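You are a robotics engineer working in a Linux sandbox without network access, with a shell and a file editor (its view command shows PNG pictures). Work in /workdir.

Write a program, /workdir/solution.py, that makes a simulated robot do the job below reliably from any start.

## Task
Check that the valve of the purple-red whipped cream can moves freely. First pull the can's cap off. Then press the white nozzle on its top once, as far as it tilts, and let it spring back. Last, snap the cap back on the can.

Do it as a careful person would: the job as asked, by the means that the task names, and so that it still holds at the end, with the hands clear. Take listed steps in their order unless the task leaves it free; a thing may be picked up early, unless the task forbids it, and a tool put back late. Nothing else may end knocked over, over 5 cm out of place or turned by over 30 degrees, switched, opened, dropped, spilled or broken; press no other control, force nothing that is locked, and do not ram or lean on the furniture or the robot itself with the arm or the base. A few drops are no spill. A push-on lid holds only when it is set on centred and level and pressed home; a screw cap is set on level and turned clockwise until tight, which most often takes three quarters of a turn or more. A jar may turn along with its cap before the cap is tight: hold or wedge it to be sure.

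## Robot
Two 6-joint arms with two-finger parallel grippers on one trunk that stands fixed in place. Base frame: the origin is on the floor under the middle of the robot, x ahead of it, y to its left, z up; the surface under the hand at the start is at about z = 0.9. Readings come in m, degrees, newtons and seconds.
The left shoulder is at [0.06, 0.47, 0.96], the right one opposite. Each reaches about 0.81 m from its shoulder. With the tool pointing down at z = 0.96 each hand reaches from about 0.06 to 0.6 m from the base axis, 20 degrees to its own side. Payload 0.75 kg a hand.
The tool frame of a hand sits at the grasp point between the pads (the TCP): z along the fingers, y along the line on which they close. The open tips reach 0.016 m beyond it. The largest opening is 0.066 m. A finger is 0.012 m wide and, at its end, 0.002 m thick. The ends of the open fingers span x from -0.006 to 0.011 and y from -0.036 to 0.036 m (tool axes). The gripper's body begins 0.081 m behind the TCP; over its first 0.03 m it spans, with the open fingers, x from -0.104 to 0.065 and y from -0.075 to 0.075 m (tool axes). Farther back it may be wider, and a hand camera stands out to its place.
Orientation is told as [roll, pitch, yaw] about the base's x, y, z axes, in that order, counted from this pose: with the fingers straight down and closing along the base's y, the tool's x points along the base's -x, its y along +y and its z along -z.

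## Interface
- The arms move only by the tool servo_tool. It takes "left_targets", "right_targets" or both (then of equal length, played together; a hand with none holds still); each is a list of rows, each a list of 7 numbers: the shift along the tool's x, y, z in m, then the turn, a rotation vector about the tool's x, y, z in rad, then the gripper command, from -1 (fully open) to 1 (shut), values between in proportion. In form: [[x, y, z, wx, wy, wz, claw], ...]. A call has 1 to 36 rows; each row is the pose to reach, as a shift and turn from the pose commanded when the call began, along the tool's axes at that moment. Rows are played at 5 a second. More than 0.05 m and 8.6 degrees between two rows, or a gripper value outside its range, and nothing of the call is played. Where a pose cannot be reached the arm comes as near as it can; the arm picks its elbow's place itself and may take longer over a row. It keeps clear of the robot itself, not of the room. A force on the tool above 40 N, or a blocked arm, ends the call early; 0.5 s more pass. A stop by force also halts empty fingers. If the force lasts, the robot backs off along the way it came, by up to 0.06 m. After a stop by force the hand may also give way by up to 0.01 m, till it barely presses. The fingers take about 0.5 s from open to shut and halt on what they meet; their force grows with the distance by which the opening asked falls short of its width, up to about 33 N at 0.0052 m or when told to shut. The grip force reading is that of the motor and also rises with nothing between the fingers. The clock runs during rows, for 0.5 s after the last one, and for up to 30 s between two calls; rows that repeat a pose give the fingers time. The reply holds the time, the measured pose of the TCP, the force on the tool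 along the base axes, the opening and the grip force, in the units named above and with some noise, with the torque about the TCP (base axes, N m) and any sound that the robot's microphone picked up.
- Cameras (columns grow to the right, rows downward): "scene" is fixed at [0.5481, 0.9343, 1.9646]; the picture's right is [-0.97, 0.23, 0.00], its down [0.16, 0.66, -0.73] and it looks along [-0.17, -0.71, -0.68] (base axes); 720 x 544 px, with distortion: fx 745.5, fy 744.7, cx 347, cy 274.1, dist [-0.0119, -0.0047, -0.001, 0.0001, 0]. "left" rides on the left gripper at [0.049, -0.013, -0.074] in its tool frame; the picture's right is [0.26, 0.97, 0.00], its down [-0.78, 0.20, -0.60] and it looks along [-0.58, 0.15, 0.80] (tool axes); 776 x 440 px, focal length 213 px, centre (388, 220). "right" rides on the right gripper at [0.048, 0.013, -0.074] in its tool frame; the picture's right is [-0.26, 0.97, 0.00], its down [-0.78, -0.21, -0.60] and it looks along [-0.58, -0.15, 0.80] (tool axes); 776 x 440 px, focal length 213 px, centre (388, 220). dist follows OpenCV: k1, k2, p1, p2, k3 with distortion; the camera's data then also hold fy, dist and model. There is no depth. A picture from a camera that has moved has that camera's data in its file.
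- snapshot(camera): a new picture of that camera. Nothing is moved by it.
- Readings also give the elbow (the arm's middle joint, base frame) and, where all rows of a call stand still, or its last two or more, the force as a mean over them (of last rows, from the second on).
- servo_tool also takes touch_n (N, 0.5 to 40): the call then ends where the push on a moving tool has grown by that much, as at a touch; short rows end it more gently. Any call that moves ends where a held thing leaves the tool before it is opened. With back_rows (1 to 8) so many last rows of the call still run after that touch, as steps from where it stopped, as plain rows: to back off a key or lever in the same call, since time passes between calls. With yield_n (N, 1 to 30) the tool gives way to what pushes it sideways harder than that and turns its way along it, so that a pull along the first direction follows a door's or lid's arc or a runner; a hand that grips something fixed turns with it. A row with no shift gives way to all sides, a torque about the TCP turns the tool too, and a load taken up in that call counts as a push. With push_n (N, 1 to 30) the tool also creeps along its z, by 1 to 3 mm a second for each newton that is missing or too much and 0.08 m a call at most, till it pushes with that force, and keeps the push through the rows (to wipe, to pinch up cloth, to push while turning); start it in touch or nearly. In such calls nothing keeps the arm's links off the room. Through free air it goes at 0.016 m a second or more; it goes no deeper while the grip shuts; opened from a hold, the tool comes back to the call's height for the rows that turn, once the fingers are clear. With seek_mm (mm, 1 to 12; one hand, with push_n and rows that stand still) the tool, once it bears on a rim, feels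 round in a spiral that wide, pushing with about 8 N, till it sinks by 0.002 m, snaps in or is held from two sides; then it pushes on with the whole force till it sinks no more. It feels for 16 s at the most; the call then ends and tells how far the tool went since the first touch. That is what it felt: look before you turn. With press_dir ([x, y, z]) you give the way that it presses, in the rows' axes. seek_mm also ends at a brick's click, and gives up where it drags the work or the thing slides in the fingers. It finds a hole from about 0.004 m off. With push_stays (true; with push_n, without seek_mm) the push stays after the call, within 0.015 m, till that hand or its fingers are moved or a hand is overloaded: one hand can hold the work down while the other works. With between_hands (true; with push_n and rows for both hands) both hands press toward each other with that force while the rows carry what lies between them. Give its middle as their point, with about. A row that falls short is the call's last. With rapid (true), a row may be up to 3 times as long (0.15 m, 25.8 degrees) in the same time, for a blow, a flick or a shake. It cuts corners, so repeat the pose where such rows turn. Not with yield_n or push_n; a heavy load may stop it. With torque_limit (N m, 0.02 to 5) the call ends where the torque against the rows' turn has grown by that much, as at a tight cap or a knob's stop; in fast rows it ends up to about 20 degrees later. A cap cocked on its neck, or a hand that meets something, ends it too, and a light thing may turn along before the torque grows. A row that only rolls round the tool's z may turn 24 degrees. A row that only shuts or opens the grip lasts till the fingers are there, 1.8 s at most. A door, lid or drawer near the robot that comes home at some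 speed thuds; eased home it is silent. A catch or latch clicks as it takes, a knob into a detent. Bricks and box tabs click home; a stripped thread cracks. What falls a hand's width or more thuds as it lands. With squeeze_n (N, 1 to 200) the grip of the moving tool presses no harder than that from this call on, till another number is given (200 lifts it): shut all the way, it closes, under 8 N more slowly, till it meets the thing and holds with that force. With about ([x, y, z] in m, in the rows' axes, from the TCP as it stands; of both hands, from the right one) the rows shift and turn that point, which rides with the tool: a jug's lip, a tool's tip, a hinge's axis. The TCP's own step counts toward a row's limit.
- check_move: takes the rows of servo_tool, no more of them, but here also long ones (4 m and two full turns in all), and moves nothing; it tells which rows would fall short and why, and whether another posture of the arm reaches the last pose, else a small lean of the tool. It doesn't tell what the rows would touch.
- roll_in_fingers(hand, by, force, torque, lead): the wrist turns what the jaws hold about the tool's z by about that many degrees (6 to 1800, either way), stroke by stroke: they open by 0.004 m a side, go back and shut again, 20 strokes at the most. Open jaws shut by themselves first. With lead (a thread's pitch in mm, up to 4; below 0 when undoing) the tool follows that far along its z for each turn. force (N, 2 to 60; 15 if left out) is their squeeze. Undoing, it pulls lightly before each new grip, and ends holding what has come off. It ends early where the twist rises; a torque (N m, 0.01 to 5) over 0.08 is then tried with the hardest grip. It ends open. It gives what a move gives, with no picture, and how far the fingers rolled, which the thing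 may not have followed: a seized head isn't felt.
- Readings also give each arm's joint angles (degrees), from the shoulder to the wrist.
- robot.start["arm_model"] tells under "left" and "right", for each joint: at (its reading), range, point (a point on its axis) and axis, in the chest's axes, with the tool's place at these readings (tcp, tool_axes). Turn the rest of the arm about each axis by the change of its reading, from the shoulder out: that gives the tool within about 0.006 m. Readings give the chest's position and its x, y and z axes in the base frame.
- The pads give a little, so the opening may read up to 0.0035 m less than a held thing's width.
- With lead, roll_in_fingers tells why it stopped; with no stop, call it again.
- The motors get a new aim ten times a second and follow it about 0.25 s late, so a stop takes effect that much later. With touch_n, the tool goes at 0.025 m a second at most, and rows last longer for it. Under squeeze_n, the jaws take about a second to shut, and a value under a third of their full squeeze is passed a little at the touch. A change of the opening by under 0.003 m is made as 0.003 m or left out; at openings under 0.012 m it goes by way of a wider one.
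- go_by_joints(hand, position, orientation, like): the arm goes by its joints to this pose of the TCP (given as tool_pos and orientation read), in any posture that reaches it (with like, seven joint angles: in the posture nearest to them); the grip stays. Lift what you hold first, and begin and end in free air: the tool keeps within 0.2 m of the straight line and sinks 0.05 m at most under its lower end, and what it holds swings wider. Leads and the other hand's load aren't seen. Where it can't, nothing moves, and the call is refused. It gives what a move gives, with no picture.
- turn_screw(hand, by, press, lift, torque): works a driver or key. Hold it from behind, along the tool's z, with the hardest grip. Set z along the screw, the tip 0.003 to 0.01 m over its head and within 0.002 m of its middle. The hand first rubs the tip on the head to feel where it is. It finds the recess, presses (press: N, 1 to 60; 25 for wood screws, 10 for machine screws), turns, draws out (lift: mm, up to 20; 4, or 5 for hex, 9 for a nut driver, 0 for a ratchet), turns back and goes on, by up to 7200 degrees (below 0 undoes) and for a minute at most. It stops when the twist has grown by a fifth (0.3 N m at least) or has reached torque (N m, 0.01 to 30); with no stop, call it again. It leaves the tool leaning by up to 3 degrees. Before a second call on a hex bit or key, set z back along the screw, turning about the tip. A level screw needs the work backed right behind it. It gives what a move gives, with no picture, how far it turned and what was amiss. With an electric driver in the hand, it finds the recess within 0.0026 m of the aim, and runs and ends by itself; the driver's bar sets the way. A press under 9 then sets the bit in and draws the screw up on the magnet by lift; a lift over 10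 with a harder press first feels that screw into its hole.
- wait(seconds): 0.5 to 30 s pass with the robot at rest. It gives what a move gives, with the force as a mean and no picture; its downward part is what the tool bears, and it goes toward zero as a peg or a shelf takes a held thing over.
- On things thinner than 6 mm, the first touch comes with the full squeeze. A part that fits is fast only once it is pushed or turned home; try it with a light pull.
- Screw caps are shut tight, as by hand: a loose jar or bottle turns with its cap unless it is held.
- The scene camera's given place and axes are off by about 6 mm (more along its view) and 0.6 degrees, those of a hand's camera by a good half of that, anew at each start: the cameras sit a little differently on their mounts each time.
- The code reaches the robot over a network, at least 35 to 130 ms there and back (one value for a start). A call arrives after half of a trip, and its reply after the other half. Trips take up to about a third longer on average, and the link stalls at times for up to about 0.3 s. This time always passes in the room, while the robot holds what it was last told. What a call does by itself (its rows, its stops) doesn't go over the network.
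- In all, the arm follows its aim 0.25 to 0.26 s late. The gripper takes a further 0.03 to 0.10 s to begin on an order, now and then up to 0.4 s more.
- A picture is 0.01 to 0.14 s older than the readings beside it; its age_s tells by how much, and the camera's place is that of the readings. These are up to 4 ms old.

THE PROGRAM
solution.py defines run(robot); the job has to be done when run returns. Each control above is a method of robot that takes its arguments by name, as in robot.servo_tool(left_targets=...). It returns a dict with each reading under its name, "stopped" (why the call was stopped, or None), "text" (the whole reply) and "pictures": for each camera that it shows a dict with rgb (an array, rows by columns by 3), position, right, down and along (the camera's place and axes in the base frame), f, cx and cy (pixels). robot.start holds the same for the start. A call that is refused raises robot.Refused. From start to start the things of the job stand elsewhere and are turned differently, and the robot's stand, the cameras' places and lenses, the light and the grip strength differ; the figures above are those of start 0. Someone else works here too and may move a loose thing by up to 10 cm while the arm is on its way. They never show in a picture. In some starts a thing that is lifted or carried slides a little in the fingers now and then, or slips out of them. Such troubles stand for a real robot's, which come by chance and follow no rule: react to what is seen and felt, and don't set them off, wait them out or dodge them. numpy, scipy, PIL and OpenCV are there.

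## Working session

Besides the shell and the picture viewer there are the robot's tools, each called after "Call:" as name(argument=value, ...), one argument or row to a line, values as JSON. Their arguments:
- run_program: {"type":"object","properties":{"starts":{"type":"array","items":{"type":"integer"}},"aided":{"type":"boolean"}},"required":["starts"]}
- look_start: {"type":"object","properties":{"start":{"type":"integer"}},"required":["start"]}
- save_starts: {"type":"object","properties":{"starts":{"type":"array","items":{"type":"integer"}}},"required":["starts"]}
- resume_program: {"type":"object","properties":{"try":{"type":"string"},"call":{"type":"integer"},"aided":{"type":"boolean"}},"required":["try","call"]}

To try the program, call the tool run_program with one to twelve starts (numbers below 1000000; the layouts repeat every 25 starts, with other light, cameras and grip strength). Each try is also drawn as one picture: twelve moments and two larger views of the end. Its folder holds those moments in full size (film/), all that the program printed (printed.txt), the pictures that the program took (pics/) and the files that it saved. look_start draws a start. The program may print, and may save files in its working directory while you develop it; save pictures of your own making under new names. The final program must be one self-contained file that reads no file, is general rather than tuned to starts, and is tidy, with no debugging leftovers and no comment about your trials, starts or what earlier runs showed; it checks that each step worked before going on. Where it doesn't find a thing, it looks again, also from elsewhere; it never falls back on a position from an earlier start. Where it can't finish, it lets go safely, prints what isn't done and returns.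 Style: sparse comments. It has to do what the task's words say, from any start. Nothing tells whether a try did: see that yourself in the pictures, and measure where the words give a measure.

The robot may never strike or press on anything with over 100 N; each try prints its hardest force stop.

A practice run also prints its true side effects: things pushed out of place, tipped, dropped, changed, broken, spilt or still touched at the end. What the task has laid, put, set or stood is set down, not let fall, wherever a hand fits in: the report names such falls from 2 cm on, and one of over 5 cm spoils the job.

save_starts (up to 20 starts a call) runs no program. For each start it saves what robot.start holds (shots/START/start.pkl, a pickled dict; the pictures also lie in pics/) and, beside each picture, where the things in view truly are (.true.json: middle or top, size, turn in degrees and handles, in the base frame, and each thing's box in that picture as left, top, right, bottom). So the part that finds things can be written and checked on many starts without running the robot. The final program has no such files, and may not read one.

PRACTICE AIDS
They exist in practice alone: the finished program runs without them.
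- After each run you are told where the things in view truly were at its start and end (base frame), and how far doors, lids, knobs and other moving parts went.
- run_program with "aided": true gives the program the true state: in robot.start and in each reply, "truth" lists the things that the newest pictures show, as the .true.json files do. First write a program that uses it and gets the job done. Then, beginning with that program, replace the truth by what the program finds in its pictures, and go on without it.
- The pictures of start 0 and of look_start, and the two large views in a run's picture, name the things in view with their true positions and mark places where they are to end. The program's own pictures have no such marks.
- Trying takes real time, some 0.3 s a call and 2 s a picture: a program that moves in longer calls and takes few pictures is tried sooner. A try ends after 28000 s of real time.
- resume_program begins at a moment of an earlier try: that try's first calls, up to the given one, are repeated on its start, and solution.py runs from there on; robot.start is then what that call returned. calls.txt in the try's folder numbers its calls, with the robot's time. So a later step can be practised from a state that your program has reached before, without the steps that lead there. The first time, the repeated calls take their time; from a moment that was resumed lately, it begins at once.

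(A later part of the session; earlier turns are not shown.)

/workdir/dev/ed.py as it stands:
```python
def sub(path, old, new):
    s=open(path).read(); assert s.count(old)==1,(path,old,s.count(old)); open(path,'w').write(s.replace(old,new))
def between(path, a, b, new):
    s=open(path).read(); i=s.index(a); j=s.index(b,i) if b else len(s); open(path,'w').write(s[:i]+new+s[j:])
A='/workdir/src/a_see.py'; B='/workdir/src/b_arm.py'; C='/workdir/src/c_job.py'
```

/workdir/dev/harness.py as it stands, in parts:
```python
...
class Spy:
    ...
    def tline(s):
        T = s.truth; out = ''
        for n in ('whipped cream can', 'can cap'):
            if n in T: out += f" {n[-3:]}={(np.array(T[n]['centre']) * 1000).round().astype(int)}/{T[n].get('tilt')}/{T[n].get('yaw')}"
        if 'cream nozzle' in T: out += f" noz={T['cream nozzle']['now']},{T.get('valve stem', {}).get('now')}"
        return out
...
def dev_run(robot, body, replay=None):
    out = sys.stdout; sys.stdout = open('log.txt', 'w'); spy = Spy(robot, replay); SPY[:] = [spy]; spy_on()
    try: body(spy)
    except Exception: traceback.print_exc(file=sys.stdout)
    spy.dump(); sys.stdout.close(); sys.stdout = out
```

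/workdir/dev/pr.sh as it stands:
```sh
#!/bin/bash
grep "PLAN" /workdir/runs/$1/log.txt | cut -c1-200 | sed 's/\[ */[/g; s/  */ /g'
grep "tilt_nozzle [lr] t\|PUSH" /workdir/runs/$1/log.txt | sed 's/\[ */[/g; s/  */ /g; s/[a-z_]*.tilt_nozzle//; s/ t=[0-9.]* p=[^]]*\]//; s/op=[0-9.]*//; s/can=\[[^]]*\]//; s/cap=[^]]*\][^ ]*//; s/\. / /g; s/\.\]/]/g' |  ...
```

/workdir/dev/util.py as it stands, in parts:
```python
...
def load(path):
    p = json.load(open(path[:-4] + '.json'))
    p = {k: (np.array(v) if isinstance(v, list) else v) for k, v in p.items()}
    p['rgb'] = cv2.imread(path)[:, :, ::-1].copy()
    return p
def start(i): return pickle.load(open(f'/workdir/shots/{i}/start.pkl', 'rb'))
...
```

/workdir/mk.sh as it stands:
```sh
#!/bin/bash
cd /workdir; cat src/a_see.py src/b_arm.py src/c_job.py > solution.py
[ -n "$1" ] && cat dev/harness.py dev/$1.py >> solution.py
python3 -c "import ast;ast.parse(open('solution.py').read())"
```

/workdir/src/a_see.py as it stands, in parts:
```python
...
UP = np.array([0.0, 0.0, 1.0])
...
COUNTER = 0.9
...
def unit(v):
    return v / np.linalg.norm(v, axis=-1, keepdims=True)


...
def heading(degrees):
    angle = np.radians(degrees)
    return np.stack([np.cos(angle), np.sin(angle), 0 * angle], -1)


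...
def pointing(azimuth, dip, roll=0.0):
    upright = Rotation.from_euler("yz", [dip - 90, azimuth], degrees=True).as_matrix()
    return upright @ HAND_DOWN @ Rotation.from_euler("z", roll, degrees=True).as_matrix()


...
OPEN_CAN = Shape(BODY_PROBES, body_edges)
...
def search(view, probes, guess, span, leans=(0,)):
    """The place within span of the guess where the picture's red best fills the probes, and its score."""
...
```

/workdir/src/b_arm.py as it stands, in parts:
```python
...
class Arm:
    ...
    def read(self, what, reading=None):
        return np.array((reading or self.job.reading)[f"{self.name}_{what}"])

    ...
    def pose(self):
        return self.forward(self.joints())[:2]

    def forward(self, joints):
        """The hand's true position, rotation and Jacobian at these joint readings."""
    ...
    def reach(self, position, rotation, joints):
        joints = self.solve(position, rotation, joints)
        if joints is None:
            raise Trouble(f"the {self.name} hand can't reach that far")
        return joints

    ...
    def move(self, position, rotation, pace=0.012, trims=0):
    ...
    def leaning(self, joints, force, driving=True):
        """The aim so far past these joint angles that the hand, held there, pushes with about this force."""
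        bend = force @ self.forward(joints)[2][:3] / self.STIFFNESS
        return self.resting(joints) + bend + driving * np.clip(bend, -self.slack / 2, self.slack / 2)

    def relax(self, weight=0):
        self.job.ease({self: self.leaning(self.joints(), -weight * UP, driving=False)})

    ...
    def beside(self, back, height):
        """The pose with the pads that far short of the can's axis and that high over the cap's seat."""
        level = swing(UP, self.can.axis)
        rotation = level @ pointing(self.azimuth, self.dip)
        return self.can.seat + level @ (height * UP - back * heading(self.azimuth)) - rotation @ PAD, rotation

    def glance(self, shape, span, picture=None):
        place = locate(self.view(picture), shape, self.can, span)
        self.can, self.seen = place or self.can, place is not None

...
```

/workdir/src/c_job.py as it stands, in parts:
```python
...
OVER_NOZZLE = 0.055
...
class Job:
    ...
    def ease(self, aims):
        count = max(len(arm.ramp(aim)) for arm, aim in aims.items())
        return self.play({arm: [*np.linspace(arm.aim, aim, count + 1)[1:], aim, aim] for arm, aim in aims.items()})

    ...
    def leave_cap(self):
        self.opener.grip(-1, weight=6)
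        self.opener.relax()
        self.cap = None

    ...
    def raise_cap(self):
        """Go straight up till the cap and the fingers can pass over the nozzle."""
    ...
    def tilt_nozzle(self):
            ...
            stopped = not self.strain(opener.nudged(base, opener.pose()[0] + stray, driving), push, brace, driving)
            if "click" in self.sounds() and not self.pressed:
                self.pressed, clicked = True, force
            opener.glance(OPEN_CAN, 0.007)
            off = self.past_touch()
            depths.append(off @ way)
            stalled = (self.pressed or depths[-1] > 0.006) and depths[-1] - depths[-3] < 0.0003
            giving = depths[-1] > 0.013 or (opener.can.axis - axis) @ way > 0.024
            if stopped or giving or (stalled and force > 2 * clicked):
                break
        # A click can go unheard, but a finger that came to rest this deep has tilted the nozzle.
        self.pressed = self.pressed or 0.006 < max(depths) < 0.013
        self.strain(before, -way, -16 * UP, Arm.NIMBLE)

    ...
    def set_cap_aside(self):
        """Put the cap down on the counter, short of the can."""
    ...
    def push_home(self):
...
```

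Call:
run_program(
  starts=[67,52,53,55,61,62,70],
  aided=true,
)

```text
start 67: the program ran to its end; ended at 167 s after 133 calls; force stops 0; side effects: none; picture: runs/046_start67/film.png
truly, at the start (base frame, m): whipped cream can middle [0.598, 0.012, 0.984], turned -92.0 degrees; can cap middle [0.598, 0.012, 1.088], turned -92.0 degrees
truly, at the end (base frame, m): whipped cream can middle [0.595, 0.016, 0.984], turned -89.0 degrees; can cap middle [0.595, 0.016, 1.088], turned -99.0 degrees; banana slice middle [0.835, 0.002, 0.937], turned 74.0 degrees; banana slice middle [0.866, -0.026, 0.939], turned -150.0 degrees; banana slice middle [0.847, 0.031, 0.934], turned -38.0 degrees; banana slice middle [0.866, 0.004, 0.931], turned 46.0 degrees; banana slice middle [0.867, 0.052, 0.931], turned -120.0 degrees; banana slice middle [0.897, -0.021, 0.932], turned 129.0 degrees; embossed plate middle [0.902, 0.026, 0.929], turned -78.0 degrees; stand mixer beater middle [0.82, -0.41, 1.031], turned to 0.0 degrees (shut 0.0, open 180.0); banana slice middle [0.927, -0.031, 0.934], turned -65.0 degrees; banana slice middle [0.928, 0.001, 0.946], turned -93.0 degrees; banana slice middle [0.926, 0.0, 0.939], turned -176.0 degrees; mixer bowl middle [0.82, -0.428, 1.016], turned -90.0 degrees; banana slice middle [0.925, 0.0, 0.931], turned 101.0 degrees; banana slice middle [0.918, 0.032, 0.939], turned 99.0 degrees
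truly, parts that move: cream nozzle turns from 0 (shut) to 14 (open) degrees: 0 at the start, 0 to 14 on the way, 0 at the end; valve stem turns from -14 (shut) to 14 (open) degrees: -0 at the start, -3 to 3.2 on the way, -0 at the end; stand mixer beater turns from 0 (shut) to 180 (open) degrees: 0 at the start, 0 to 0 on the way, 0 at the end

start 52: the program ran to its end; ended at 122 s after 109 calls; force stops 0; side effects: none; picture: runs/046_start52/film.png
truly, at the start (base frame, m): whipped cream can middle [0.438, -0.126, 0.984], turned -76.0 degrees; can cap middle [0.438, -0.126, 1.088], turned -76.0 degrees; measuring jug middle [0.375, 0.64, 0.972], turned -80.0 degrees; kitchen scale tare button middle [0.498, 0.549, 0.919], slid to -0.0 (shut 0.0, open 0.002); kitchen scale middle [0.58, 0.61, 0.909], turned -86.0 degrees; stemless glass middle [0.67, 0.39, 0.96], turned -92.0 degrees; top utensil unit drawer middle [0.523, 0.48, 0.78], slid to 0.0 (shut 0.0, open 0.475)
truly, at the end (base frame, m): whipped cream can middle [0.44, -0.128, 0.984], turned -77.0 degrees; can cap middle [0.44, -0.128, 1.088], turned -71.0 degrees; banana slice middle [0.697, -0.169, 0.934], turned -38.0 degrees; banana slice middle [0.685, -0.198, 0.937], turned 74.0 degrees; banana slice middle [0.717, -0.148, 0.931], turned -120.0 degrees; glass of banana pudding middle [0.765, -0.027, 0.98], turned -92.0 degrees; banana slice middle [0.751, -0.109, 0.936], turned 159.0 degrees; banana slice middle [0.716, -0.226, 0.939], turned -150.0 degrees; banana slice middle [0.716, -0.196, 0.931], turned 46.0 degrees; banana slice middle [0.78, -0.104, 0.94], turned -10.0 degrees; embossed plate middle [0.752, -0.174, 0.929], turned -78.0 degrees; banana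 slice middle [0.776, -0.134, 0.932], turned 74.0 degrees; banana slice middle [0.768, -0.168, 0.939], turned 99.0 degrees; banana slice middle [0.747, -0.221, 0.932], turned 129.0 degrees; banana slice middle [0.778, -0.166, 0.94], turned -81.0 degrees; banana slice middle [0.788, -0.166, 0.94], turned -81.0 degrees
truly, parts that move: kitchen scale tare button slides from 0 (shut) to 2 (open) mm: -0 at the start, -0 to -0 on the way, -0 at the end; top utensil unit drawer slides from 0 (shut) to 475 (open) mm: 0 at the start, 0 to 0 on the way, 0 at the end; cream nozzle turns from 0 (shut) to 14 (open) degrees: -0 at the start, -0 to 14 on the way, 0 at the end; valve stem turns from -14 (shut) to 14 (open) degrees: -0 at the start, -2.7 to 0.3 on the way, -0 at the end

start 53: the program ran to its end; ended at 142 s after 119 calls; force stops 0; side effects: none; picture: runs/046_start53/film.png
truly, at the start (base frame, m): whipped cream can middle [0.55, -0.02, 0.984], turned -132.0 degrees
truly, at the end (base frame, m): whipped cream can middle [0.549, -0.02, 0.984], turned -132.0 degrees; can cap middle [0.549, -0.02, 1.088], turned -116.0 degrees; banana slice middle [0.885, -0.048, 0.937], turned 74.0 degrees
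truly, parts that move: cream nozzle turns from 0 (shut) to 14 (open) degrees: 0 at the start, 0 to 14 on the way, 0 at the end; valve stem turns from -14 (shut) to 14 (open) degrees: 0 at the start, -0.2 to 2.2 on the way, 0 at the end

start 55: the program ran to its end; ended at 125 s after 110 calls; force stops 0; side effects: none; picture: runs/046_start55/film.png
truly, at the start (base frame, m): whipped cream can middle [0.405, 0.076, 0.984], turned 124.0 degrees; can cap middle [0.405, 0.076, 1.088], turned 124.0 degrees; stand mixer beater middle [0.72, -0.56, 1.031], turned to 0.0 degrees (shut 0.0, open 180.0)
truly, at the end (base frame, m): whipped cream can middle [0.403, 0.076, 0.984], turned 122.0 degrees; can cap middle [0.403, 0.076, 1.088], turned 127.0 degrees; banana slice middle [0.735, -0.148, 0.937], turned 74.0 degrees
truly, parts that move: stand mixer beater turns from 0 (shut) to 180 (open) degrees: 0 at the start, 0 to 0 on the way, 0 at the end; cream nozzle turns from 0 (shut) to 14 (open) degrees: 0 at the start, 0 to 13.5 on the way, 0 at the end; valve stem turns from -14 (shut) to 14 (open) degrees: 0 at the start, -1.8 to 2.6 on the way, -0 at the end

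start 61: the program ran to its end; ended at 118 s after 104 calls; force stops 1, the hardest at 40 N; side effects: none; picture: runs/046_start61/film.png
truly, at the start (base frame, m): whipped cream can middle [0.384, -0.029, 0.984], turned 55.0 degrees; can cap middle [0.384, -0.029, 1.088], turned 55.0 degrees; measuring jug middle [0.425, 0.74, 0.972], turned -80.0 degrees; kitchen scale tare button middle [0.548, 0.649, 0.919], slid to -0.0 (shut 0.0, open 0.002)
truly, at the end (base frame, m): whipped cream can middle [0.384, -0.029, 0.984], turned 54.0 degrees; can cap middle [0.384, -0.029, 1.088], turned 56.0 degrees; banana slice middle [0.735, -0.098, 0.937], turned 74.0 degrees
truly, parts that move: kitchen scale tare button slides from 0 (shut) to 2 (open) mm: -0 at the start, -0 to -0 on the way, -0 at the end; cream nozzle turns from 0 (shut) to 14 (open) degrees: 0 at the start, 0 to 14 on the way, 0 at the end; valve stem turns from -14 (shut) to 14 (open) degrees: 0 at the start, -3.6 to 0.5 on the way, 0 at the end

start 62: the program ran to its end; ended at 124 s after 113 calls; force stops 0; side effects: none; picture: runs/046_start62/film.png
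truly, at the start (base frame, m): whipped cream can middle [0.435, -0.062, 0.984], turned 47.0 degrees; can cap middle [0.435, -0.062, 1.088], turned 47.0 degrees; measuring jug middle [0.425, 0.54, 0.972], turned -80.0 degrees; kitchen scale tare button middle [0.548, 0.449, 0.919], slid to -0.0 (shut 0.0, open 0.002); kitchen scale middle [0.63, 0.51, 0.909], turned -86.0 degrees
truly, at the end (base frame, m): whipped cream can middle [0.433, -0.061, 0.984], turned 47.0 degrees; can cap middle [0.433, -0.061, 1.088], turned 52.0 degrees; banana slice middle [0.735, -0.298, 0.937], turned 74.0 degrees; banana slice middle [0.747, -0.269, 0.934], turned -38.0 degrees; banana slice middle [0.767, -0.248, 0.931], turned -120.0 degrees
truly, parts that move: kitchen scale tare button slides from 0 (shut) to 2 (open) mm: -0 at the start, -0 to -0 on the way, -0 at the end; cream nozzle turns from 0 (shut) to 14 (open) degrees: -0 at the start, -0 to 14 on the way, 0 at the end; valve stem turns from -14 (shut) to 14 (open) degrees: 0 at the start, -0.9 to 0.3 on the way, 0 at the end

start 70: the program ran to its end; ended at 129 s after 114 calls; force stops 0; side effects: none; picture: runs/046_start70/film.png
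truly, at the start (base frame, m): whipped cream can middle [0.517, 0.003, 0.984], turned -93.0 degrees; measuring jug middle [0.375, 0.74, 0.972], turned -80.0 degrees; kitchen scale tare button middle [0.498, 0.649, 0.919], slid to -0.0 (shut 0.0, open 0.002); stand mixer beater middle [0.67, -0.51, 1.031], turned to 0.0 degrees (shut 0.0, open 180.0); mixer bowl middle [0.67, -0.528, 1.016], turned -90.0 degrees; stemless glass middle [0.67, 0.49, 0.96], turned -92.0 degrees; kitchen scale middle [0.58, 0.71, 0.909], turned -86.0 degrees
truly, at the end (base frame, m): whipped cream can middle [0.516, 0.002, 0.984], turned -90.0 degrees; can cap middle [0.516, 0.002, 1.088], turned -92.0 degrees; banana slice middle [0.685, -0.098, 0.937], turned 74.0 degrees; banana slice middle [0.697, -0.069, 0.934], turned -38.0 degrees; banana slice middle [0.716, -0.126, 0.939], turned -150.0 degrees; banana slice middle [0.716, -0.096, 0.931], turned 46.0 degrees; banana slice middle [0.717, -0.048, 0.931], turned -120.0 degrees; banana slice middle [0.747, -0.121, 0.932], turned 129.0 degrees; embossed plate middle [0.752, -0.074, 0.929], turned -78.0 degrees; banana slice middle [0.751, -0.009, 0.936], turned 159.0 degrees; banana slice middle [0.768, -0.068, 0.939], turned 99.0 degrees; banana slice middle [0.778, -0.098, 0.946], turned -93.0 degrees; banana slice middle [0.776, -0.1, 0.939], turned -176.0 degrees; banana slice middle [0.775, -0.1, 0.931], turned 101.0 degrees; banana slice middle [0.777, -0.13, 0.934], turned -65.0 degrees; vanilla wafer middle [0.763, 0.089, 1.009], turned -114.0 degrees
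truly, parts that move: kitchen scale tare button slides from 0 (shut) to 2 (open) mm: -0 at the start, -0 to -0 on the way, -0 at the end; stand mixer beater turns from 0 (shut) to 180 (open) degrees: 0 at the start, 0 to 0 on the way, 0 at the end; cream nozzle turns from 0 (shut) to 14 (open) degrees: -0 at the start, -0 to 14 on the way, 0 at the end; valve stem turns from -14 (shut) to 14 (open) degrees: 0 at the start, 0 to 6.6 on the way, 0 at the end
```

```bash
cd /workdir && python3 dev/pl.py 046; grep -h NOTE runs/046*/log.txt; python3 - <<'EOF'
import re,glob,numpy as np
vec=lambda s: np.array([float(x) for x in s.split()])
for d in sorted(glob.glob('runs/046*')):
    out=[]
    for l in open(d+'/log.txt'):
        if 'stopped' in l: out.append(l[:40]+l[l.index('stopped'):][:40])
        if 'tilt_nozzle' in l and ' F=' in l: F=vec(re.search(r'F=\[([^]]*)\]',l).group(1))
        if 'PUSH' in l:
            a=re.findall(r'\[([^]]*)\]',l); H=vec(a[2]); f=int(l.split()[1])
            if f>=12 and f%4==0: out.append(f"{f}: o{np.linalg.norm(F):.0f} h{np.linalg.norm(H[:2]):.0f},{H[2]:.0f} d{np.linalg.norm(vec(a[3])[:2]):.1f},{vec(a[3])[2]:.1f}")
    print(d[-7:],' | '.join(out))
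EOF
dev/pr.sh 046_start55 200
```

```text
_start52 - rel=-0 8:2.6/0.0n4.7 10:3.7/0.0n6.0 12:4.1/0.1n7.0 14:4.6/0.1n8.0 16:5.9/0.1n10.3* 18:7.2/0.1n12.1 20:7.1/0.1n12.3 22:8.0/0.4n14.0 24:8.3/0.6n14.0 26:8.7/1.6n14.0
_start53 - rel=175 8:4.4/0.0n7.1 10:5.0/0.0n8.2 12:6.2/0.0n10.0* 14:6.8/0.1n12.0 16:7.3/0.0n12.2 18:7.7/0.1n12.8 20:8.2/0.0n14.0 22:8.2/0.0n13.7 24:7.9/0.0n13.9 26:8.2/0.0n14.0
_start55 - rel=172 8:3.9/0.1n6.1 10:4.2/0.2n6.7 12:5.2/0.4n8.4* 14:5.6/0.5n9.4 16:6.4/0.6n10.6 18:7.3/0.9n11.7 20:7.5/1.0n12.1 22:8.3/1.0n13.0 24:8.3/1.1n13.1 26:8.5/1.1n13.5
_start61 - rel=-4 8:4.7/-0.1n7.2 10:6.5/-0.1n10.3* 12:7.1/0.1n11.4 14:8.1/0.1n13.4 16:8.7/0.1n14.0 18:8.7/0.1n14.0 20:8.5/0.2n14.0 22:3.1/0.6n3.7STOP
_start62 - rel=-8 8:4.0/0.0n5.5 10:4.8/0.0n6.9 12:5.8/0.1n8.8* 14:6.3/0.1n9.7 16:7.1/0.1n10.9 18:8.6/0.0n13.3 20:8.5/0.1n13.0 22:8.4/0.1n12.8 24:9.1/0.2n13.8 26:9.2/0.4n14.0 28:9.3/0.7n14.0
_start67 C rel=-158 8:3.7/0.5n7.0 10:3.4/0.7n8.0 12:4.9/0.8n9.3* 14:8.1/0.6n12.9 16:9.1/0.6n14.0 18:9.3/0.8n14.0 20:10.2/0.9n14.0 22:10.2/0.9n14.0 24:10.0/0.9n13.7 26:10.1/1.1n14.0
_start70 - rel=-158 8:5.1/-0.1n8.1 10:6.0/-0.1n9.8* 12:6.4/-0.2n10.6 14:7.0/-0.2n12.0 16:8.2/-0.2n13.4 18:9.0/0.1n14.0 20:9.2/0.3n14.0 22:9.6/0.5n14.0 24:9.9/1.1n14.0 26:9.8/1.6n14.0
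start52 12: o13 h15,18 d0.5,0.1 | 16: o14 h11,19 d0.6,0.1 | 20: o22 h21,24 d0.7,0.3 | 24: o20 h21,22 d0.2,1.2
start53 12: o15 h14,14 d0.6,0.6 | 16: o22 h18,22 d0.7,0.6 | 20: o25 h22,22 d0.6,0.7 | 24: o34 h15,24 d0.4,0.8
start55 12: o12 h9,17 d0.8,-0.0 | 16: o16 h13,19 d0.7,0.2 | 20: o21 h20,20 d1.4,0.2 | 24: o24 h20,21 d0.9,0.4
start61 12: o18 h11,19 d0.2,0.1 | 16: o35 h15,20 d0.2,0.1 | 20: o38 h21,24 d0.1,0.3 | #66 press_nozzle/tilt_nozzle l t=70.5 p=stopped in row 3 (left hand): the force 
start62 12: o10 h15,17 d0.3,0.1 | 16: o16 h17,20 d0.5,0.1 | 20: o20 h18,19 d0.5,0.2 | 24: o23 h20,20 d0.6,0.4 | 28: o32 h21,20 d0.6,1.2
start67 12: o22 h13,13 d2.1,-1.1 | 16: o25 h27,18 d1.0,-0.9 | 20: o18 h33,19 d0.5,-0.5 | 24: o33 h16,20 d0.2,0.1
start70 12: o27 h12,14 d0.2,0.2 | 16: o17 h14,20 d0.0,0.3 | 20: o33 h16,23 d0.2,0.7 | 24: o18 h18,22 d0.3,1.4
 PLAN turn=123 holder=left cost=0.8 side=1 shift=False askew=-7 [0. -49.1 0. ] [0. -49.1 0. ] [0.3 57.7 34. ] [0.3 49.7 28. ]
#44  r F=[0 -3 -3]  /0/124.0  noz=1.1,-0.3   PUSH 2 [0.6 1.4 0.1] [0.3 -0 0.1 -0.5 -0 0.5] [0.6 3.6 11.5] [-0.9 -0.9 0.7]
#46  r F=[-4 -14 -4]  /0/124.0  noz=3.1,0.2   PUSH 4 [1.6 1.4 0.1] [0.5 -0.1 0.1 -0.8 -0.1 0.7] [-0.2 6.7 12 ] [-0.5 -0.5 0.6]
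#48  r F=[1 -8 3]  /0/124.0  noz=4.4,0.3   PUSH 6 [2.8 1.3 0.8] [0.5 -0 0.1 -0.6 -0.3 0.4] [2.5 7.3 12.3] [-0.6 -0.3 0.3]
#50  r F=[1 -9 4]  /0/124.0  noz=6.1,0.9   PUSH 8 [3.9 0.7 0.7] [0.7 0 -0 -1.1 -0.3 0.5] [1.6 9.6 11.8] [-0.4 -0.2 0.3]
#52  r F=[7 -6 9]  /1/124.0  noz=6.7,2.6   PUSH 10 [4.2 -0.2 0.9] [0.8 0 0 -1.5 -0.5 0.7] [0.5 10.3 11.5] [0.2 0.4 0.1]
#54  r F=[6 -9 4]  /1/124.0  noz=8.4,2.3 ['heard: click']   PUSH 12 [5.2 -0.1 0.8] [1 -0 0 -2.1 -0.4 0.8] [1 9.4 17 ] [0.6 0.5 -0 ]
#56  r F=[11 -7 7]  /1/124.0  noz=9.4,0.7   PUSH 14 [5.6 1 0.7] [1.1 -0.1 0.1 -2.2 -0.3 0.8] [-2 15 14] [0.5 0.3 0.2]
#58  r F=[7 -13 5]  /1/123.0  noz=10.6,-0.2   PUSH 16 [6.4 1.6 1 ] [1.2 -0.1 0.2 -1.8 -0.5 0.4] [-1.7 12.4 19.3] [0.6 0.3 0.2]
#60  r F=[9 -13 7]  /1/123.0  noz=11.7,0.1   PUSH 18 [7.3 1.1 0.6] [1.2 -0 0.1 -1.5 -0.7 0.2] [-4.5 14 21.2] [1.2 0.6 0.2]
#62  r F=[5 -20 3]  /1/123.0  noz=12.1,-0.0   PUSH 20 [7.5 1.1 0.6] [1.3 -0.1 0.2 -1.7 -0.7 0.3] [-8.7 18 20.2] [1.3 0.6 0.2]
#64  r F=[9 -17 6]  /1/122.0  noz=13.0,-1.8   PUSH 22 [8.3 1.7 0.6] [1.4 -0 0.1 -1.2 -0.8 -0.2] [-7.7 17.4 20.8] [1.1 0.4 0.3]
#66  r F=[10 -20 8]  /1/122.0  noz=13.1,-1.7   PUSH 24 [8.3 1.8 1 ] [1.4 -0 0.1 -1.3 -1 0.3] [-9.8 17.1 20.8] [0.9 0.2 0.4]
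#68  r F=[5 -29 4]  /1/122.0  noz=13.5,-1.5   PUSH 26 [8.5 1.8 0.9] [1.4 0 0.1 -1.2 -0.9 0.4] [-8.9 15.2 21.2] [1 0.2 0.5]
#70  r F=[1 4 0]  /1/122.0  noz=0.0,-0.0  
```

```bash
cd /workdir && python3 - <<'EOF'
exec(open('/workdir/dev/ed.py').read())
sub(C,'''            if stopped or giving or (stalled and force > 2 * clicked):
''','''            enough = force > 2 * clicked or np.linalg.norm(opener.read("wrist_force")) > 35
            if stopped or giving or (stalled and enough):
''')
EOF
cat > dev/x5.py <<'EOF'
run0 = run
def body(robot):
    case = None
    for name, c in (l.split() for l in open('/workdir/dev/cases.txt')):
        o = pickle.load(open(f'/workdir/runs/{name}/spy.pkl', 'rb'))[0]
        if np.allclose(o['left_tool_pos'] + o['right_tool_pos'], list(robot.start['left_tool_pos']) + list(robot.start['right_tool_pos']), atol=3e-4): case = c
    print('   NOTE CASE', case)
    press0 = Job.press_nozzle
    def press(s):
        press0(s); h = s.holder
        if case == 'blind':
            loc = locate
            globals()['locate'] = lambda view, shape, *a, **k: None if shape is OPEN_CAN else loc(view, shape, *a, **k)
        else:
            d = heading(h.azimuth); d = d * np.sign(d @ heading(s.plan.turn)) * float(case) / 1000
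            p, R, _ = h.forward(s.anchor)
            s.ease({h: h.leaning(h.reach(p + d, R, s.anchor), -20 * UP + 8 * unit(d), driving=False)})
            h.relax(); q, R2 = h.pose()
            h.move(q + 0.012 * UP, R2); h.move(p + 0.012 * UP, R); h.move(p - 0.003 * UP, R)
            s.ease({h: h.leaning(s.anchor, -16 * UP, driving=False)})
        s.opener.glance(OPEN_CAN, 0.015)
        print('   NOTE INJECTED', s.robot.tline())
    Job.press_nozzle = press
    run0(robot)
def run(robot): dev_run(robot, body)
EOF
cat > dev/cases.txt <<'EOF'
041_start49 15
041_start50 35
041_start54 60
041_start56 35
041_start59 blind
041_start60 20
EOF
./mk.sh x5
```

```text
(no output)
```

Call:
run_program(
  starts=[49,50,54,56,59,60],
  aided=true,
)

```text
start 49: the program ran to its end; ended at 126 s after 108 calls; force stops 0; side effects: none; picture: runs/047_start49/film.png
truly, at the start (base frame, m): whipped cream can middle [0.351, -0.084, 0.984], turned -158.0 degrees; can cap middle [0.351, -0.084, 1.088], turned -158.0 degrees; measuring jug middle [0.375, 0.74, 0.972], turned -80.0 degrees; stemless glass middle [0.67, 0.49, 0.96], turned -92.0 degrees
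truly, at the end (base frame, m): whipped cream can middle [0.358, -0.071, 0.984], turned -156.0 degrees; can cap middle [0.358, -0.071, 1.088], turned -155.0 degrees; banana slice middle [0.685, -0.098, 0.937], turned 74.0 degrees
truly, parts that move: cream nozzle turns from 0 (shut) to 14 (open) degrees: 0 at the start, 0 to 14 on the way, 0 at the end; valve stem turns from -14 (shut) to 14 (open) degrees: -0 at the start, -0.8 to 3 on the way, -0 at the end

start 50: the program ran to its end; ended at 157 s after 132 calls; force stops 0; side effects: none; picture: runs/047_start50/film.png
truly, at the start (base frame, m): whipped cream can middle [0.446, -0.182, 0.984], turned -17.0 degrees; can cap middle [0.446, -0.182, 1.088], turned -17.0 degrees; measuring jug middle [0.375, 0.69, 0.972], turned -80.0 degrees; kitchen scale tare button middle [0.498, 0.599, 0.919], slid to -0.0 (shut 0.0, open 0.002); kitchen scale middle [0.58, 0.66, 0.909], turned -86.0 degrees; stemless glass middle [0.67, 0.44, 0.96], turned -92.0 degrees
truly, at the end (base frame, m): whipped cream can middle [0.447, -0.181, 0.984], turned -14.0 degrees; can cap middle [0.447, -0.181, 1.088], turned -23.0 degrees; banana slice middle [0.685, -0.148, 0.937], turned 74.0 degrees; banana slice middle [0.697, -0.119, 0.934], turned -38.0 degrees; banana slice middle [0.717, -0.098, 0.931], turned -120.0 degrees; banana slice middle [0.716, -0.146, 0.931], turned 46.0 degrees; banana slice middle [0.716, -0.176, 0.939], turned -150.0 degrees; banana slice middle [0.751, -0.059, 0.936], turned 159.0 degrees; embossed plate middle [0.752, -0.124, 0.929], turned -78.0 degrees; banana slice middle [0.747, -0.171, 0.932], turned 129.0 degrees; glass of banana pudding middle [0.765,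 0.023, 0.98], turned -92.0 degrees; banana slice middle [0.768, -0.118, 0.939], turned 99.0 degrees; banana slice middle [0.776, -0.084, 0.932], turned 74.0 degrees; banana slice middle [0.778, -0.116, 0.94], turned -81.0 degrees; banana slice middle [0.78, -0.054, 0.94], turned -10.0 degrees; banana slice middle [0.778, -0.148, 0.946], turned -93.0 degrees
truly, parts that move: kitchen scale tare button slides from 0 (shut) to 2 (open) mm: -0 at the start, -0 to -0 on the way, -0 at the end; stand mixer beater turns from 0 (shut) to 180 (open) degrees: 0 at the start, 0 to 0 on the way, 0 at the end; cream nozzle turns from 0 (shut) to 14 (open) degrees: -0 at the start, -0 to 14 on the way, -0 at the end; valve stem turns from -14 (shut) to 14 (open) degrees: -0 at the start, -0.6 to 0.6 on the way, 0 at the end

start 54: the program ran to its end; ended at 181 s after 145 calls; force stops 1, the hardest at 40 N; side effects: none; picture: runs/047_start54/film.png
truly, at the start (base frame, m): whipped cream can middle [0.392, 0.021, 0.984], turned 73.0 degrees; can cap middle [0.392, 0.021, 1.088], turned 73.0 degrees; stand mixer beater middle [0.67, -0.46, 1.031], turned to 0.0 degrees (shut 0.0, open 180.0); mixer bowl middle [0.67, -0.478, 1.016], turned -90.0 degrees
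truly, at the end (base frame, m): whipped cream can middle [0.392, 0.018, 0.984], turned 75.0 degrees; can cap middle [0.392, 0.018, 1.088], turned 75.0 degrees; banana slice middle [0.685, -0.048, 0.937], turned 74.0 degrees; banana slice middle [0.697, -0.019, 0.934], turned -38.0 degrees; banana slice middle [0.716, -0.076, 0.939], turned -150.0 degrees; banana slice middle [0.716, -0.046, 0.931], turned 46.0 degrees; banana slice middle [0.717, 0.002, 0.931], turned -120.0 degrees; banana slice middle [0.747, -0.071, 0.932], turned 129.0 degrees; embossed plate middle [0.752, -0.024, 0.929], turned -78.0 degrees; banana slice middle [0.768, -0.018, 0.939], turned 99.0 degrees; banana slice middle [0.751, 0.041, 0.936], turned 159.0 degrees; banana slice middle [0.778, -0.048, 0.946], turned -93.0 degrees; banana slice middle [0.777, -0.08, 0.934], turned -65.0 degrees; banana slice middle [0.776, -0.05, 0.939], turned -176.0 degrees; banana slice middle [0.775, -0.05, 0.931], turned 101.0 degrees
truly, parts that move: stand mixer beater turns from 0 (shut) to 180 (open) degrees: 0 at the start, 0 to 0 on the way, 0 at the end; cream nozzle turns from 0 (shut) to 14 (open) degrees: -0 at the start, -0 to 14 on the way, -0 at the end; valve stem turns from -14 (shut) to 14 (open) degrees: 0 at the start, -2.3 to 0.5 on the way, 0 at the end

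start 56: the program ran to its end; ended at 163 s after 131 calls; force stops 0; side effects: none; picture: runs/047_start56/film.png
truly, at the start (base frame, m): whipped cream can middle [0.448, 0.095, 0.984], turned -141.0 degrees; can cap middle [0.448, 0.095, 1.088], turned -141.0 degrees; stand mixer beater middle [0.67, -0.56, 1.031], turned to 0.0 degrees (shut 0.0, open 180.0); mixer bowl middle [0.67, -0.578, 1.016], turned -90.0 degrees
truly, at the end (base frame, m): whipped cream can middle [0.43, 0.074, 0.984], turned -141.0 degrees; can cap middle [0.43, 0.074, 1.088], turned -148.0 degrees; banana slice middle [0.685, -0.148, 0.937], turned 74.0 degrees; banana slice middle [0.697, -0.119, 0.934], turned -38.0 degrees; banana slice middle [0.717, -0.098, 0.931], turned -120.0 degrees; banana slice middle [0.716, -0.146, 0.931], turned 46.0 degrees; vanilla wafer middle [0.767, 0.01, 1.005], turned -92.0 degrees; banana slice middle [0.716, -0.176, 0.939], turned -150.0 degrees; banana slice middle [0.751, -0.059, 0.936], turned 159.0 degrees; glass of banana pudding middle [0.765, 0.023, 0.98], turned -92.0 degrees; embossed plate middle [0.752, -0.124, 0.929], turned -78.0 degrees; banana slice middle [0.747, -0.171, 0.932], turned 129.0 degrees; banana slice middle [0.768, -0.118, 0.939], turned 99.0 degrees; banana slice middle [0.78, -0.054, 0.94], turned -10.0 degrees; banana slice middle [0.776, -0.084, 0.932], turned 74.0 degrees; serving spoon middle [0.756, 0.301, 0.913], turned -6.0 degrees
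truly, parts that move: stand mixer beater turns from 0 (shut) to 180 (open) degrees: 0 at the start, 0 to 0 on the way, 0 at the end; cream nozzle turns from 0 (shut) to 14 (open) degrees: -0 at the start, -0 to 14 on the way, -0 at the end; valve stem turns from -14 (shut) to 14 (open) degrees: 0 at the start, -1 to 4.1 on the way, 0 at the end

start 59: the program ran to its end; ended at 162 s after 145 calls; force stops 0; side effects: none; picture: runs/047_start59/film.png
truly, at the start (base frame, m): whipped cream can middle [0.471, -0.095, 0.984], turned 110.0 degrees; can cap middle [0.471, -0.095, 1.088], turned 110.0 degrees; measuring jug middle [0.375, 0.69, 0.972], turned -80.0 degrees; kitchen scale tare button middle [0.498, 0.599, 0.919], slid to -0.0 (shut 0.0, open 0.002); kitchen scale middle [0.58, 0.66, 0.909], turned -86.0 degrees; stemless glass middle [0.67, 0.44, 0.96], turned -92.0 degrees
truly, at the end (base frame, m): whipped cream can middle [0.469, -0.096, 0.984], turned 109.0 degrees; cream nozzle middle [0.469, -0.096, 1.083], turned to -0.0 degrees (shut 0.0, open 14.0); valve stem middle [0.469, -0.096, 1.068], turned to -0.0 degrees (shut -14.0, open 14.0); can cap middle [0.382, -0.176, 0.919], turned 111.0 degrees; banana slice middle [0.685, -0.148, 0.937], turned 74.0 degrees; banana slice middle [0.697, -0.119, 0.934], turned -38.0 degrees; banana slice middle [0.717, -0.098, 0.931], turned -120.0 degrees; glass of banana pudding middle [0.765, 0.023, 0.98], turned -92.0 degrees; banana slice middle [0.751, -0.059, 0.936], turned 159.0 degrees; embossed plate middle [0.752, -0.124, 0.929], turned -78.0 degrees; banana slice middle [0.78, -0.054, 0.94], turned -10.0 degrees; banana slice middle [0.776, -0.084, 0.932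], turned 74.0 degrees; banana slice middle [0.768, -0.118, 0.939], turned 99.0 degrees; banana slice middle [0.778, -0.116, 0.94], turned -81.0 degrees; banana slice middle [0.778, -0.148, 0.946], turned -93.0 degrees; banana slice middle [0.788, -0.116, 0.94], turned -81.0 degrees
truly, parts that move: kitchen scale tare button slides from 0 (shut) to 2 (open) mm: -0 at the start, -0 to -0 on the way, -0 at the end; cream nozzle turns from 0 (shut) to 14 (open) degrees: 0 at the start, 0 to 14 on the way, -0 at the end; valve stem turns from -14 (shut) to 14 (open) degrees: -0 at the start, -0.8 to 1 on the way, -0 at the end

start 60: the program ran to its end; ended at 162 s after 130 calls; force stops 0; side effects: none; picture: runs/047_start60/film.png
truly, at the start (base frame, m): whipped cream can middle [0.376, -0.042, 0.984], turned -54.0 degrees; can cap middle [0.376, -0.042, 1.088], turned -54.0 degrees; measuring jug middle [0.325, 0.64, 0.972], turned -80.0 degrees; kitchen scale tare button middle [0.448, 0.549, 0.919], slid to -0.0 (shut 0.0, open 0.002); kitchen scale middle [0.53, 0.61, 0.909], turned -86.0 degrees; stemless glass middle [0.62, 0.39, 0.96], turned -92.0 degrees; banana slice middle [0.635, -0.198, 0.937], turned 74.0 degrees; top utensil unit drawer middle [0.473, 0.48, 0.78], slid to 0.0 (shut 0.0, open 0.475); banana slice middle [0.647, -0.169, 0.934], turned -38.0 degrees
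truly, at the end (base frame, m): whipped cream can middle [0.378, -0.044, 0.984], turned -57.0 degrees; can cap middle [0.378, -0.044, 1.088], turned -55.0 degrees; banana slice middle [0.635, -0.198, 0.937], turned 74.0 degrees; banana slice middle [0.647, -0.169, 0.934], turned -38.0 degrees; banana slice middle [0.667, -0.148, 0.931], turned -120.0 degrees; banana slice middle [0.666, -0.196, 0.931], turned 46.0 degrees; banana slice middle [0.666, -0.226, 0.939], turned -150.0 degrees; glass of banana pudding middle [0.715, -0.027, 0.98], turned -92.0 degrees; banana slice middle [0.701, -0.109, 0.936], turned 159.0 degrees; embossed plate middle [0.702, -0.174, 0.929], turned -78.0 degrees; banana slice middle [0.697, -0.221, 0.932], turned 129.0 degrees
truly, parts that move: kitchen scale tare button slides from 0 (shut) to 2 (open) mm: -0 at the start, -0 to -0 on the way, -0 at the end; top utensil unit drawer slides from 0 (shut) to 475 (open) mm: 0 at the start, 0 to 0 on the way, 0 at the end; cream nozzle turns from 0 (shut) to 14 (open) degrees: -0 at the start, -0 to 14 on the way, -0 at the end; valve stem turns from -14 (shut) to 14 (open) degrees: 0 at the start, -0.6 to 3 on the way, 0 at the end
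```

```bash
cd /workdir; ./mk.sh; for k in 49 50 54 56 60 59; do echo "== $k"; grep "NOTE\|stopped" runs/047_start$k/log.txt | sed 's/  */ /g' | cut -c1-170 | head -14; sed -n '/INJECTED/,$p' runs/047_start$k/log.txt | grep -A1 "find_can.* snap" | grep "loc" | sed 's/  */ /g' | head -4; done; cat runs/047_start59/printed.txt; sed -n '/set_cap_aside/,$p' runs/047_start59/log.txt | grep "^#" | sed 's/  */ /g' | cut -c1-170
```

```text
== 49
 NOTE CASE 15
 NOTE INJECTED can=[352 -79 987]/7/-156.0 cap=[ 385 -82 1118]/18/179.0 noz=0.0,-0.0
== 50
 NOTE CASE 35
 NOTE INJECTED can=[ 440 -174 989]/15/-13.0 cap=[ 419 -155 1113]/14/-12.0 noz=0.0,0.0
 loc body [73 71 72 71 71] seat=[ 449.6 -200.2 1068.9] lean=[ 9. -12.4] moved=[ 5.6 -8.4 1.2]
 loc body [65 70 70 70 70] seat=[ 426.1 -164.2 1067. ] lean=[-2.3 -1.4] moved=[ 2.3 0.3 -7.9]
== 54
 NOTE CASE 60
#76 work/press r t=84.0 p=[ 429.4 54.7 1021.8] F=[ 8 12 0] op=64.9 can=[412 51 990]/23/76.0 cap=[ 404 0 1113]/14/120.0 noz=0.0,0.0 stopped in row 7 (right hand): the forc
 NOTE INJECTED can=[387 6 990]/23/75.0 cap=[ 403 -1 1114]/14/120.0 noz=0.0,0.0
 loc body [76 79 79 79 46] seat=[ 395.4 38.2 1061.8] lean=[ 8.8 20.3] moved=[ 3. 15.5 -4. ]
 loc body [80 72 71 86 71] seat=[ 373.6 -25.3 1062.9] lean=[ 0.9 -1. ] moved=[ 3.5 -5.3 -11.6]
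== 56
 NOTE CASE 35
 NOTE INJECTED can=[442 85 989]/29/-145.0 cap=[ 464 93 1124]/20/-169.0 noz=0.0,-0.0
 loc body [67 72 72 72 35] seat=[ 421.1 60.3 1061.6] lean=[-15.6 -22.9] moved=[-6.3 -5.5 -5.1]
 loc body [62 71 71 71 47] seat=[ 467.7 126.2 1066.3] lean=[-0.3 -0.3] moved=[ 1.8 0.2 -15.9]
== 60
 NOTE CASE 20
 NOTE INJECTED can=[375 -37 988]/9/-56.0 cap=[ 362 -10 1115]/17/-90.0 noz=0.0,0.0
 loc body [65 80 80 80 80] seat=[ 371.2 -38.2 1068.1] lean=[ 3. -8.2] moved=[-0.6 -0.1 -1.4]
 loc body [70 76 76 76 76] seat=[ 363.1 -12.5 1065. ] lean=[-0.6 -0.2] moved=[ 0.5 2.1 -5. ]
== 59
 NOTE CASE blind
 NOTE INJECTED can=[469 -96 984]/1/109.0 cap=[ 492 -121 1107]/16/115.0 noz=0.0,-0.0
 NOTE snap_cap Trouble("the can isn't where it was") 
 NOTE snap_cap Trouble("the can isn't where it was") 
 NOTE snap_cap Trouble("the can isn't where it was") 
 NOTE snap_cap Trouble("the can isn't where it was") 
 NOTE snap_cap Trouble("the can isn't where it was") 
 NOTE snap_cap Trouble("the can isn't where it was") 
 NOTE set_cap_on Trouble("the can isn't where it was") 
 NOTE set_cap_on Trouble("the can isn't where it was") 
#133 set_cap_aside/move r t=134.3 p=[ 380.9 -165.5 1129.8] F=[0 0 7] op=33.5 can=[469 -96 984]/0/109.0 cap=[ 386 -169 1130]/3/114.0 noz=0.0,-0.0 
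#134 set_cap_aside/move r t=136.3 p=[ 382.6 -165. 1127.2] F=[-13 -10 -11] op=33.5 can=[469 -96 984]/0/109.0 cap=[ 386 -167 1129]/22/117.0 noz=0.0,-0.0 
#135 set_cap_aside/move r t=142.4 p=[ 383.8 -164.3 929.3] F=[2 1 8] op=33.5 can=[469 -96 984]/0/109.0 cap=[ 389 -169 930]/22/115.0 noz=0.0,-0.0 
#136 grip/relax r t=143.6 p=[ 383.6 -164.6 928.9] F=[1 2 3] op=33.5 can=[469 -96 984]/0/109.0 cap=[ 389 -169 930]/22/115.0 noz=0.0,-0.0 
#137 leave_cap/grip r t=145.2 p=[ 383.8 -165.5 928.3] F=[-1 -2 2] op=65.9 can=[469 -96 984]/0/109.0 cap=[ 382 -176 919]/0/111.0 noz=0.0,-0.0 
#138 leave_cap/relax r t=146.4 p=[ 382.7 -166.1 928. ] F=[-8 -7 -5] op=65.9 can=[469 -96 984]/0/109.0 cap=[ 382 -176 919]/0/111.0 noz=0.0,-0.0 
#139 back_off/move r t=151.3 p=[ 381.3 -166.7 1073.8] F=[ -1 2 -11] op=65.9 can=[469 -96 984]/0/109.0 cap=[ 382 -176 919]/0/111.0 noz=0.0,-0.0 
#140 back_off/move r t=152.7 p=[ 373.7 -179.1 1074.8] F=[13 11 6] op=65.9 can=[469 -96 984]/0/109.0 cap=[ 382 -176 919]/0/111.0 noz=0.0,-0.0 
#141 grip/relax l t=154.5 p=[ 473.3 -88.4 1016.7] F=[ 5 -3 0] op=64.5 can=[469 -96 984]/0/109.0 cap=[ 382 -176 919]/0/111.0 noz=0.0,-0.0 
#142 back_off/grip l t=156.3 p=[ 473.2 -88.5 1016.5] F=[-1 -1 -2] op=65.9 can=[469 -96 984]/0/109.0 cap=[ 382 -176 919]/0/111.0 noz=0.0,-0.0 
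#143 back_off/move l t=158.6 p=[ 474.5 -90.1 1054.5] F=[ 0 0 -10] op=65.9 can=[469 -96 984]/0/109.0 cap=[ 382 -176 919]/0/111.0 noz=0.0,-0.0 
#144 back_off/move l t=161.8 p=[ 412.4 19.8 1066.5] F=[ 12 -14 -6] op=65.9 can=[469 -96 984]/0/109.0 cap=[ 382 -176 919]/0/111.0 noz=0.0,-0.0 
```

View /workdir/runs/047_start54/film.png

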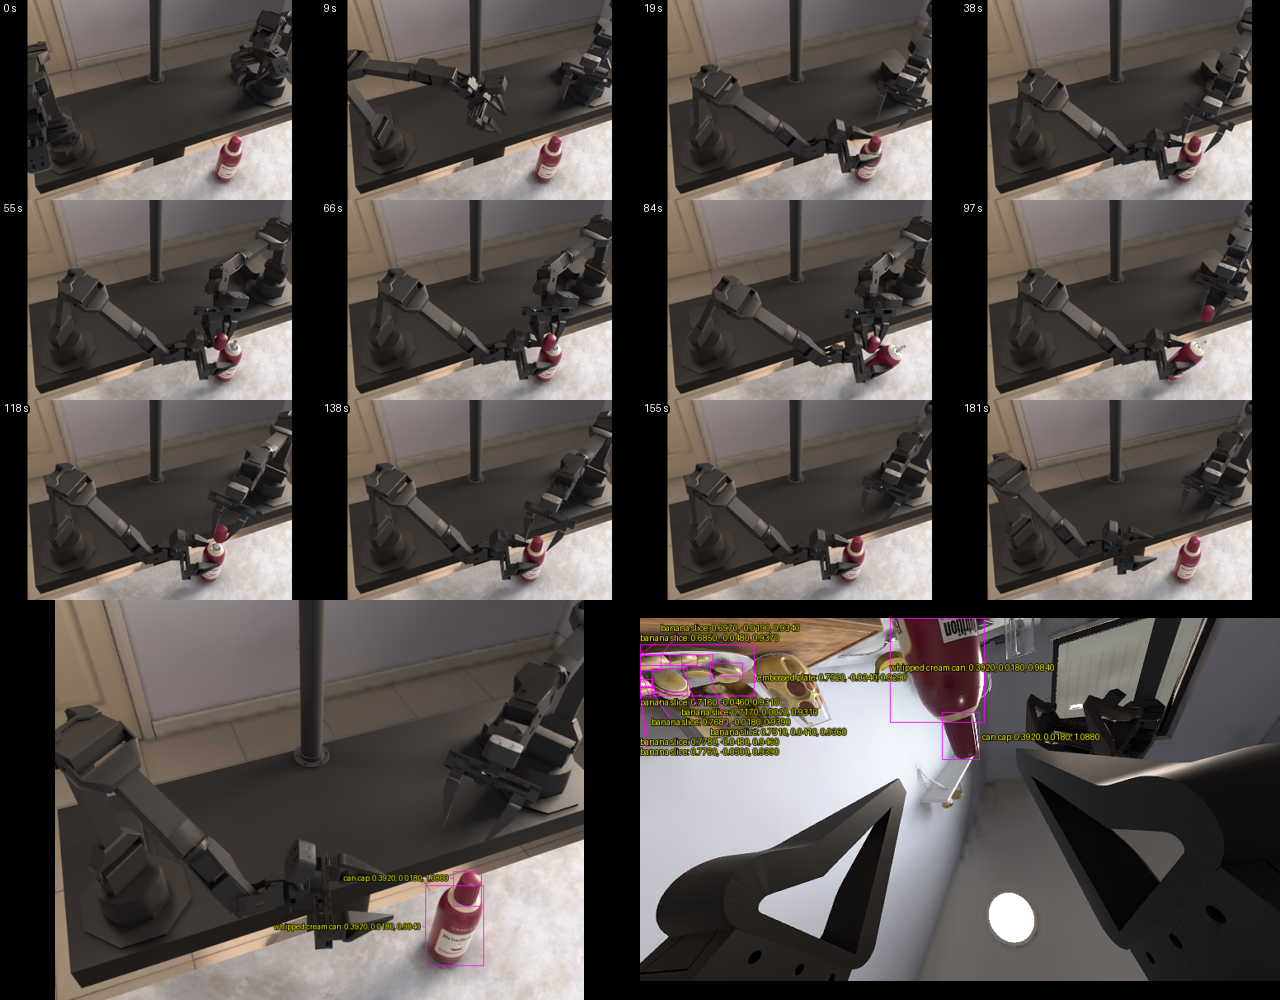

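```bash
cd /workdir && sed -n '/work\/press /,$p' runs/047_start49/log.txt | grep "loc body\|loc can\|NOTE\|heard\|MISS" | sed 's/  */ /g' | cut -c1-170 | head -20; python3 - <<'EOF'
exec(open('/workdir/dev/ed.py').read())
between(C,'''    def set_cap_aside(self):''','''    def push_home(self):''','''    def set_cap_aside(self):
        """Put the cap down on the counter beside the can."""
        opener = self.opener
        self.raise_cap()
        opener.move(*opener.beside(0.11, OVER_NOZZLE))
        spot = opener.can.seat + [-0.02, 0.15 * np.sign(opener.points[0, 1]), OVER_NOZZLE]
        opener.move(spot, pointing(opener.azimuth, 65))
        opener.move(np.r_[spot[:2], COUNTER + 0.02], pointing(opener.azimuth, 65), pace=0.008)
        self.leave_cap()

''')
EOF
```

```text
 loc body [51 58 59 59 51] seat=[ 334.9 -89.5 1071.4] lean=[-2.2 -1.3] moved=[-2.1 -1.8 4.1]
 NOTE INJECTED can=[352 -79 987]/7/-156.0 cap=[ 385 -82 1118]/18/179.0 noz=0.0,-0.0
 MISS [-2. -1.4 55.3]
 loc body [60 80 80 80 80] seat=[ 336.2 -88.6 1070. ] lean=[-4.5 -4.4] moved=[ 1.3 0.9 -1.4]
 MISS [ 1.3 0.2 20.7]
 loc body [73 86 86 86 86] seat=[ 336.5 -88.9 1069.7] lean=[-4.2 -5.4] moved=[ 0.3 -0.2 -0.3]
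 MISS [-0.5 -0. 3.1]
 loc can [82 80 80 80 80] seat=[ 336.3 -88.7 1069.8] lean=[-4.3 -5.5] moved=[-0.2 0.1 0.1]
 loc can [81 78 78 78 78] seat=[ 336.1 -88.9 1070.1] lean=[-4.3 -5.5] moved=[-0.2 -0.1 0.2]
 loc can [81 79 79 79 79] seat=[ 336. -88.8 1069.7] lean=[-4.3 -5.5] moved=[-0. 0. -0.3]
 loc can [78 70 70 70 70] seat=[ 336. -88.5 1070.1] lean=[-4.4 -4.9] moved=[0. 0.3 0.3]
 loc body [72 89 89 89 89] seat=[ 336.4 -89. 1069.5] lean=[-4.1 -5.5] moved=[ 0.3 -0.5 -0.6]
 MISS [ 0.5 -0.4 1.1]
 MISS [0.6 0.1 0.4]
 MISS [ 0.9 -0. 0.3]
 MISS [ 0.8 -0.2 0.1]
 MISS [ 0.9 -0.4 -0.1]
#100 snap_cap/push_home l t=110.2 p=[ 336.8 -88.6 1092.1] F=[ 0 -10 32] op=34.2 can=[353 -80 987]/7/-156.0 cap=[ 346 -90 1090]/7/-155.0 noz=0.0,-0.0 ['heard: snap'] 
```

```bash
cd /workdir && sed -i "s/^    case = None/    case = 'blind'/" dev/x5.py && ./mk.sh x5
```

```text
(no output)
```

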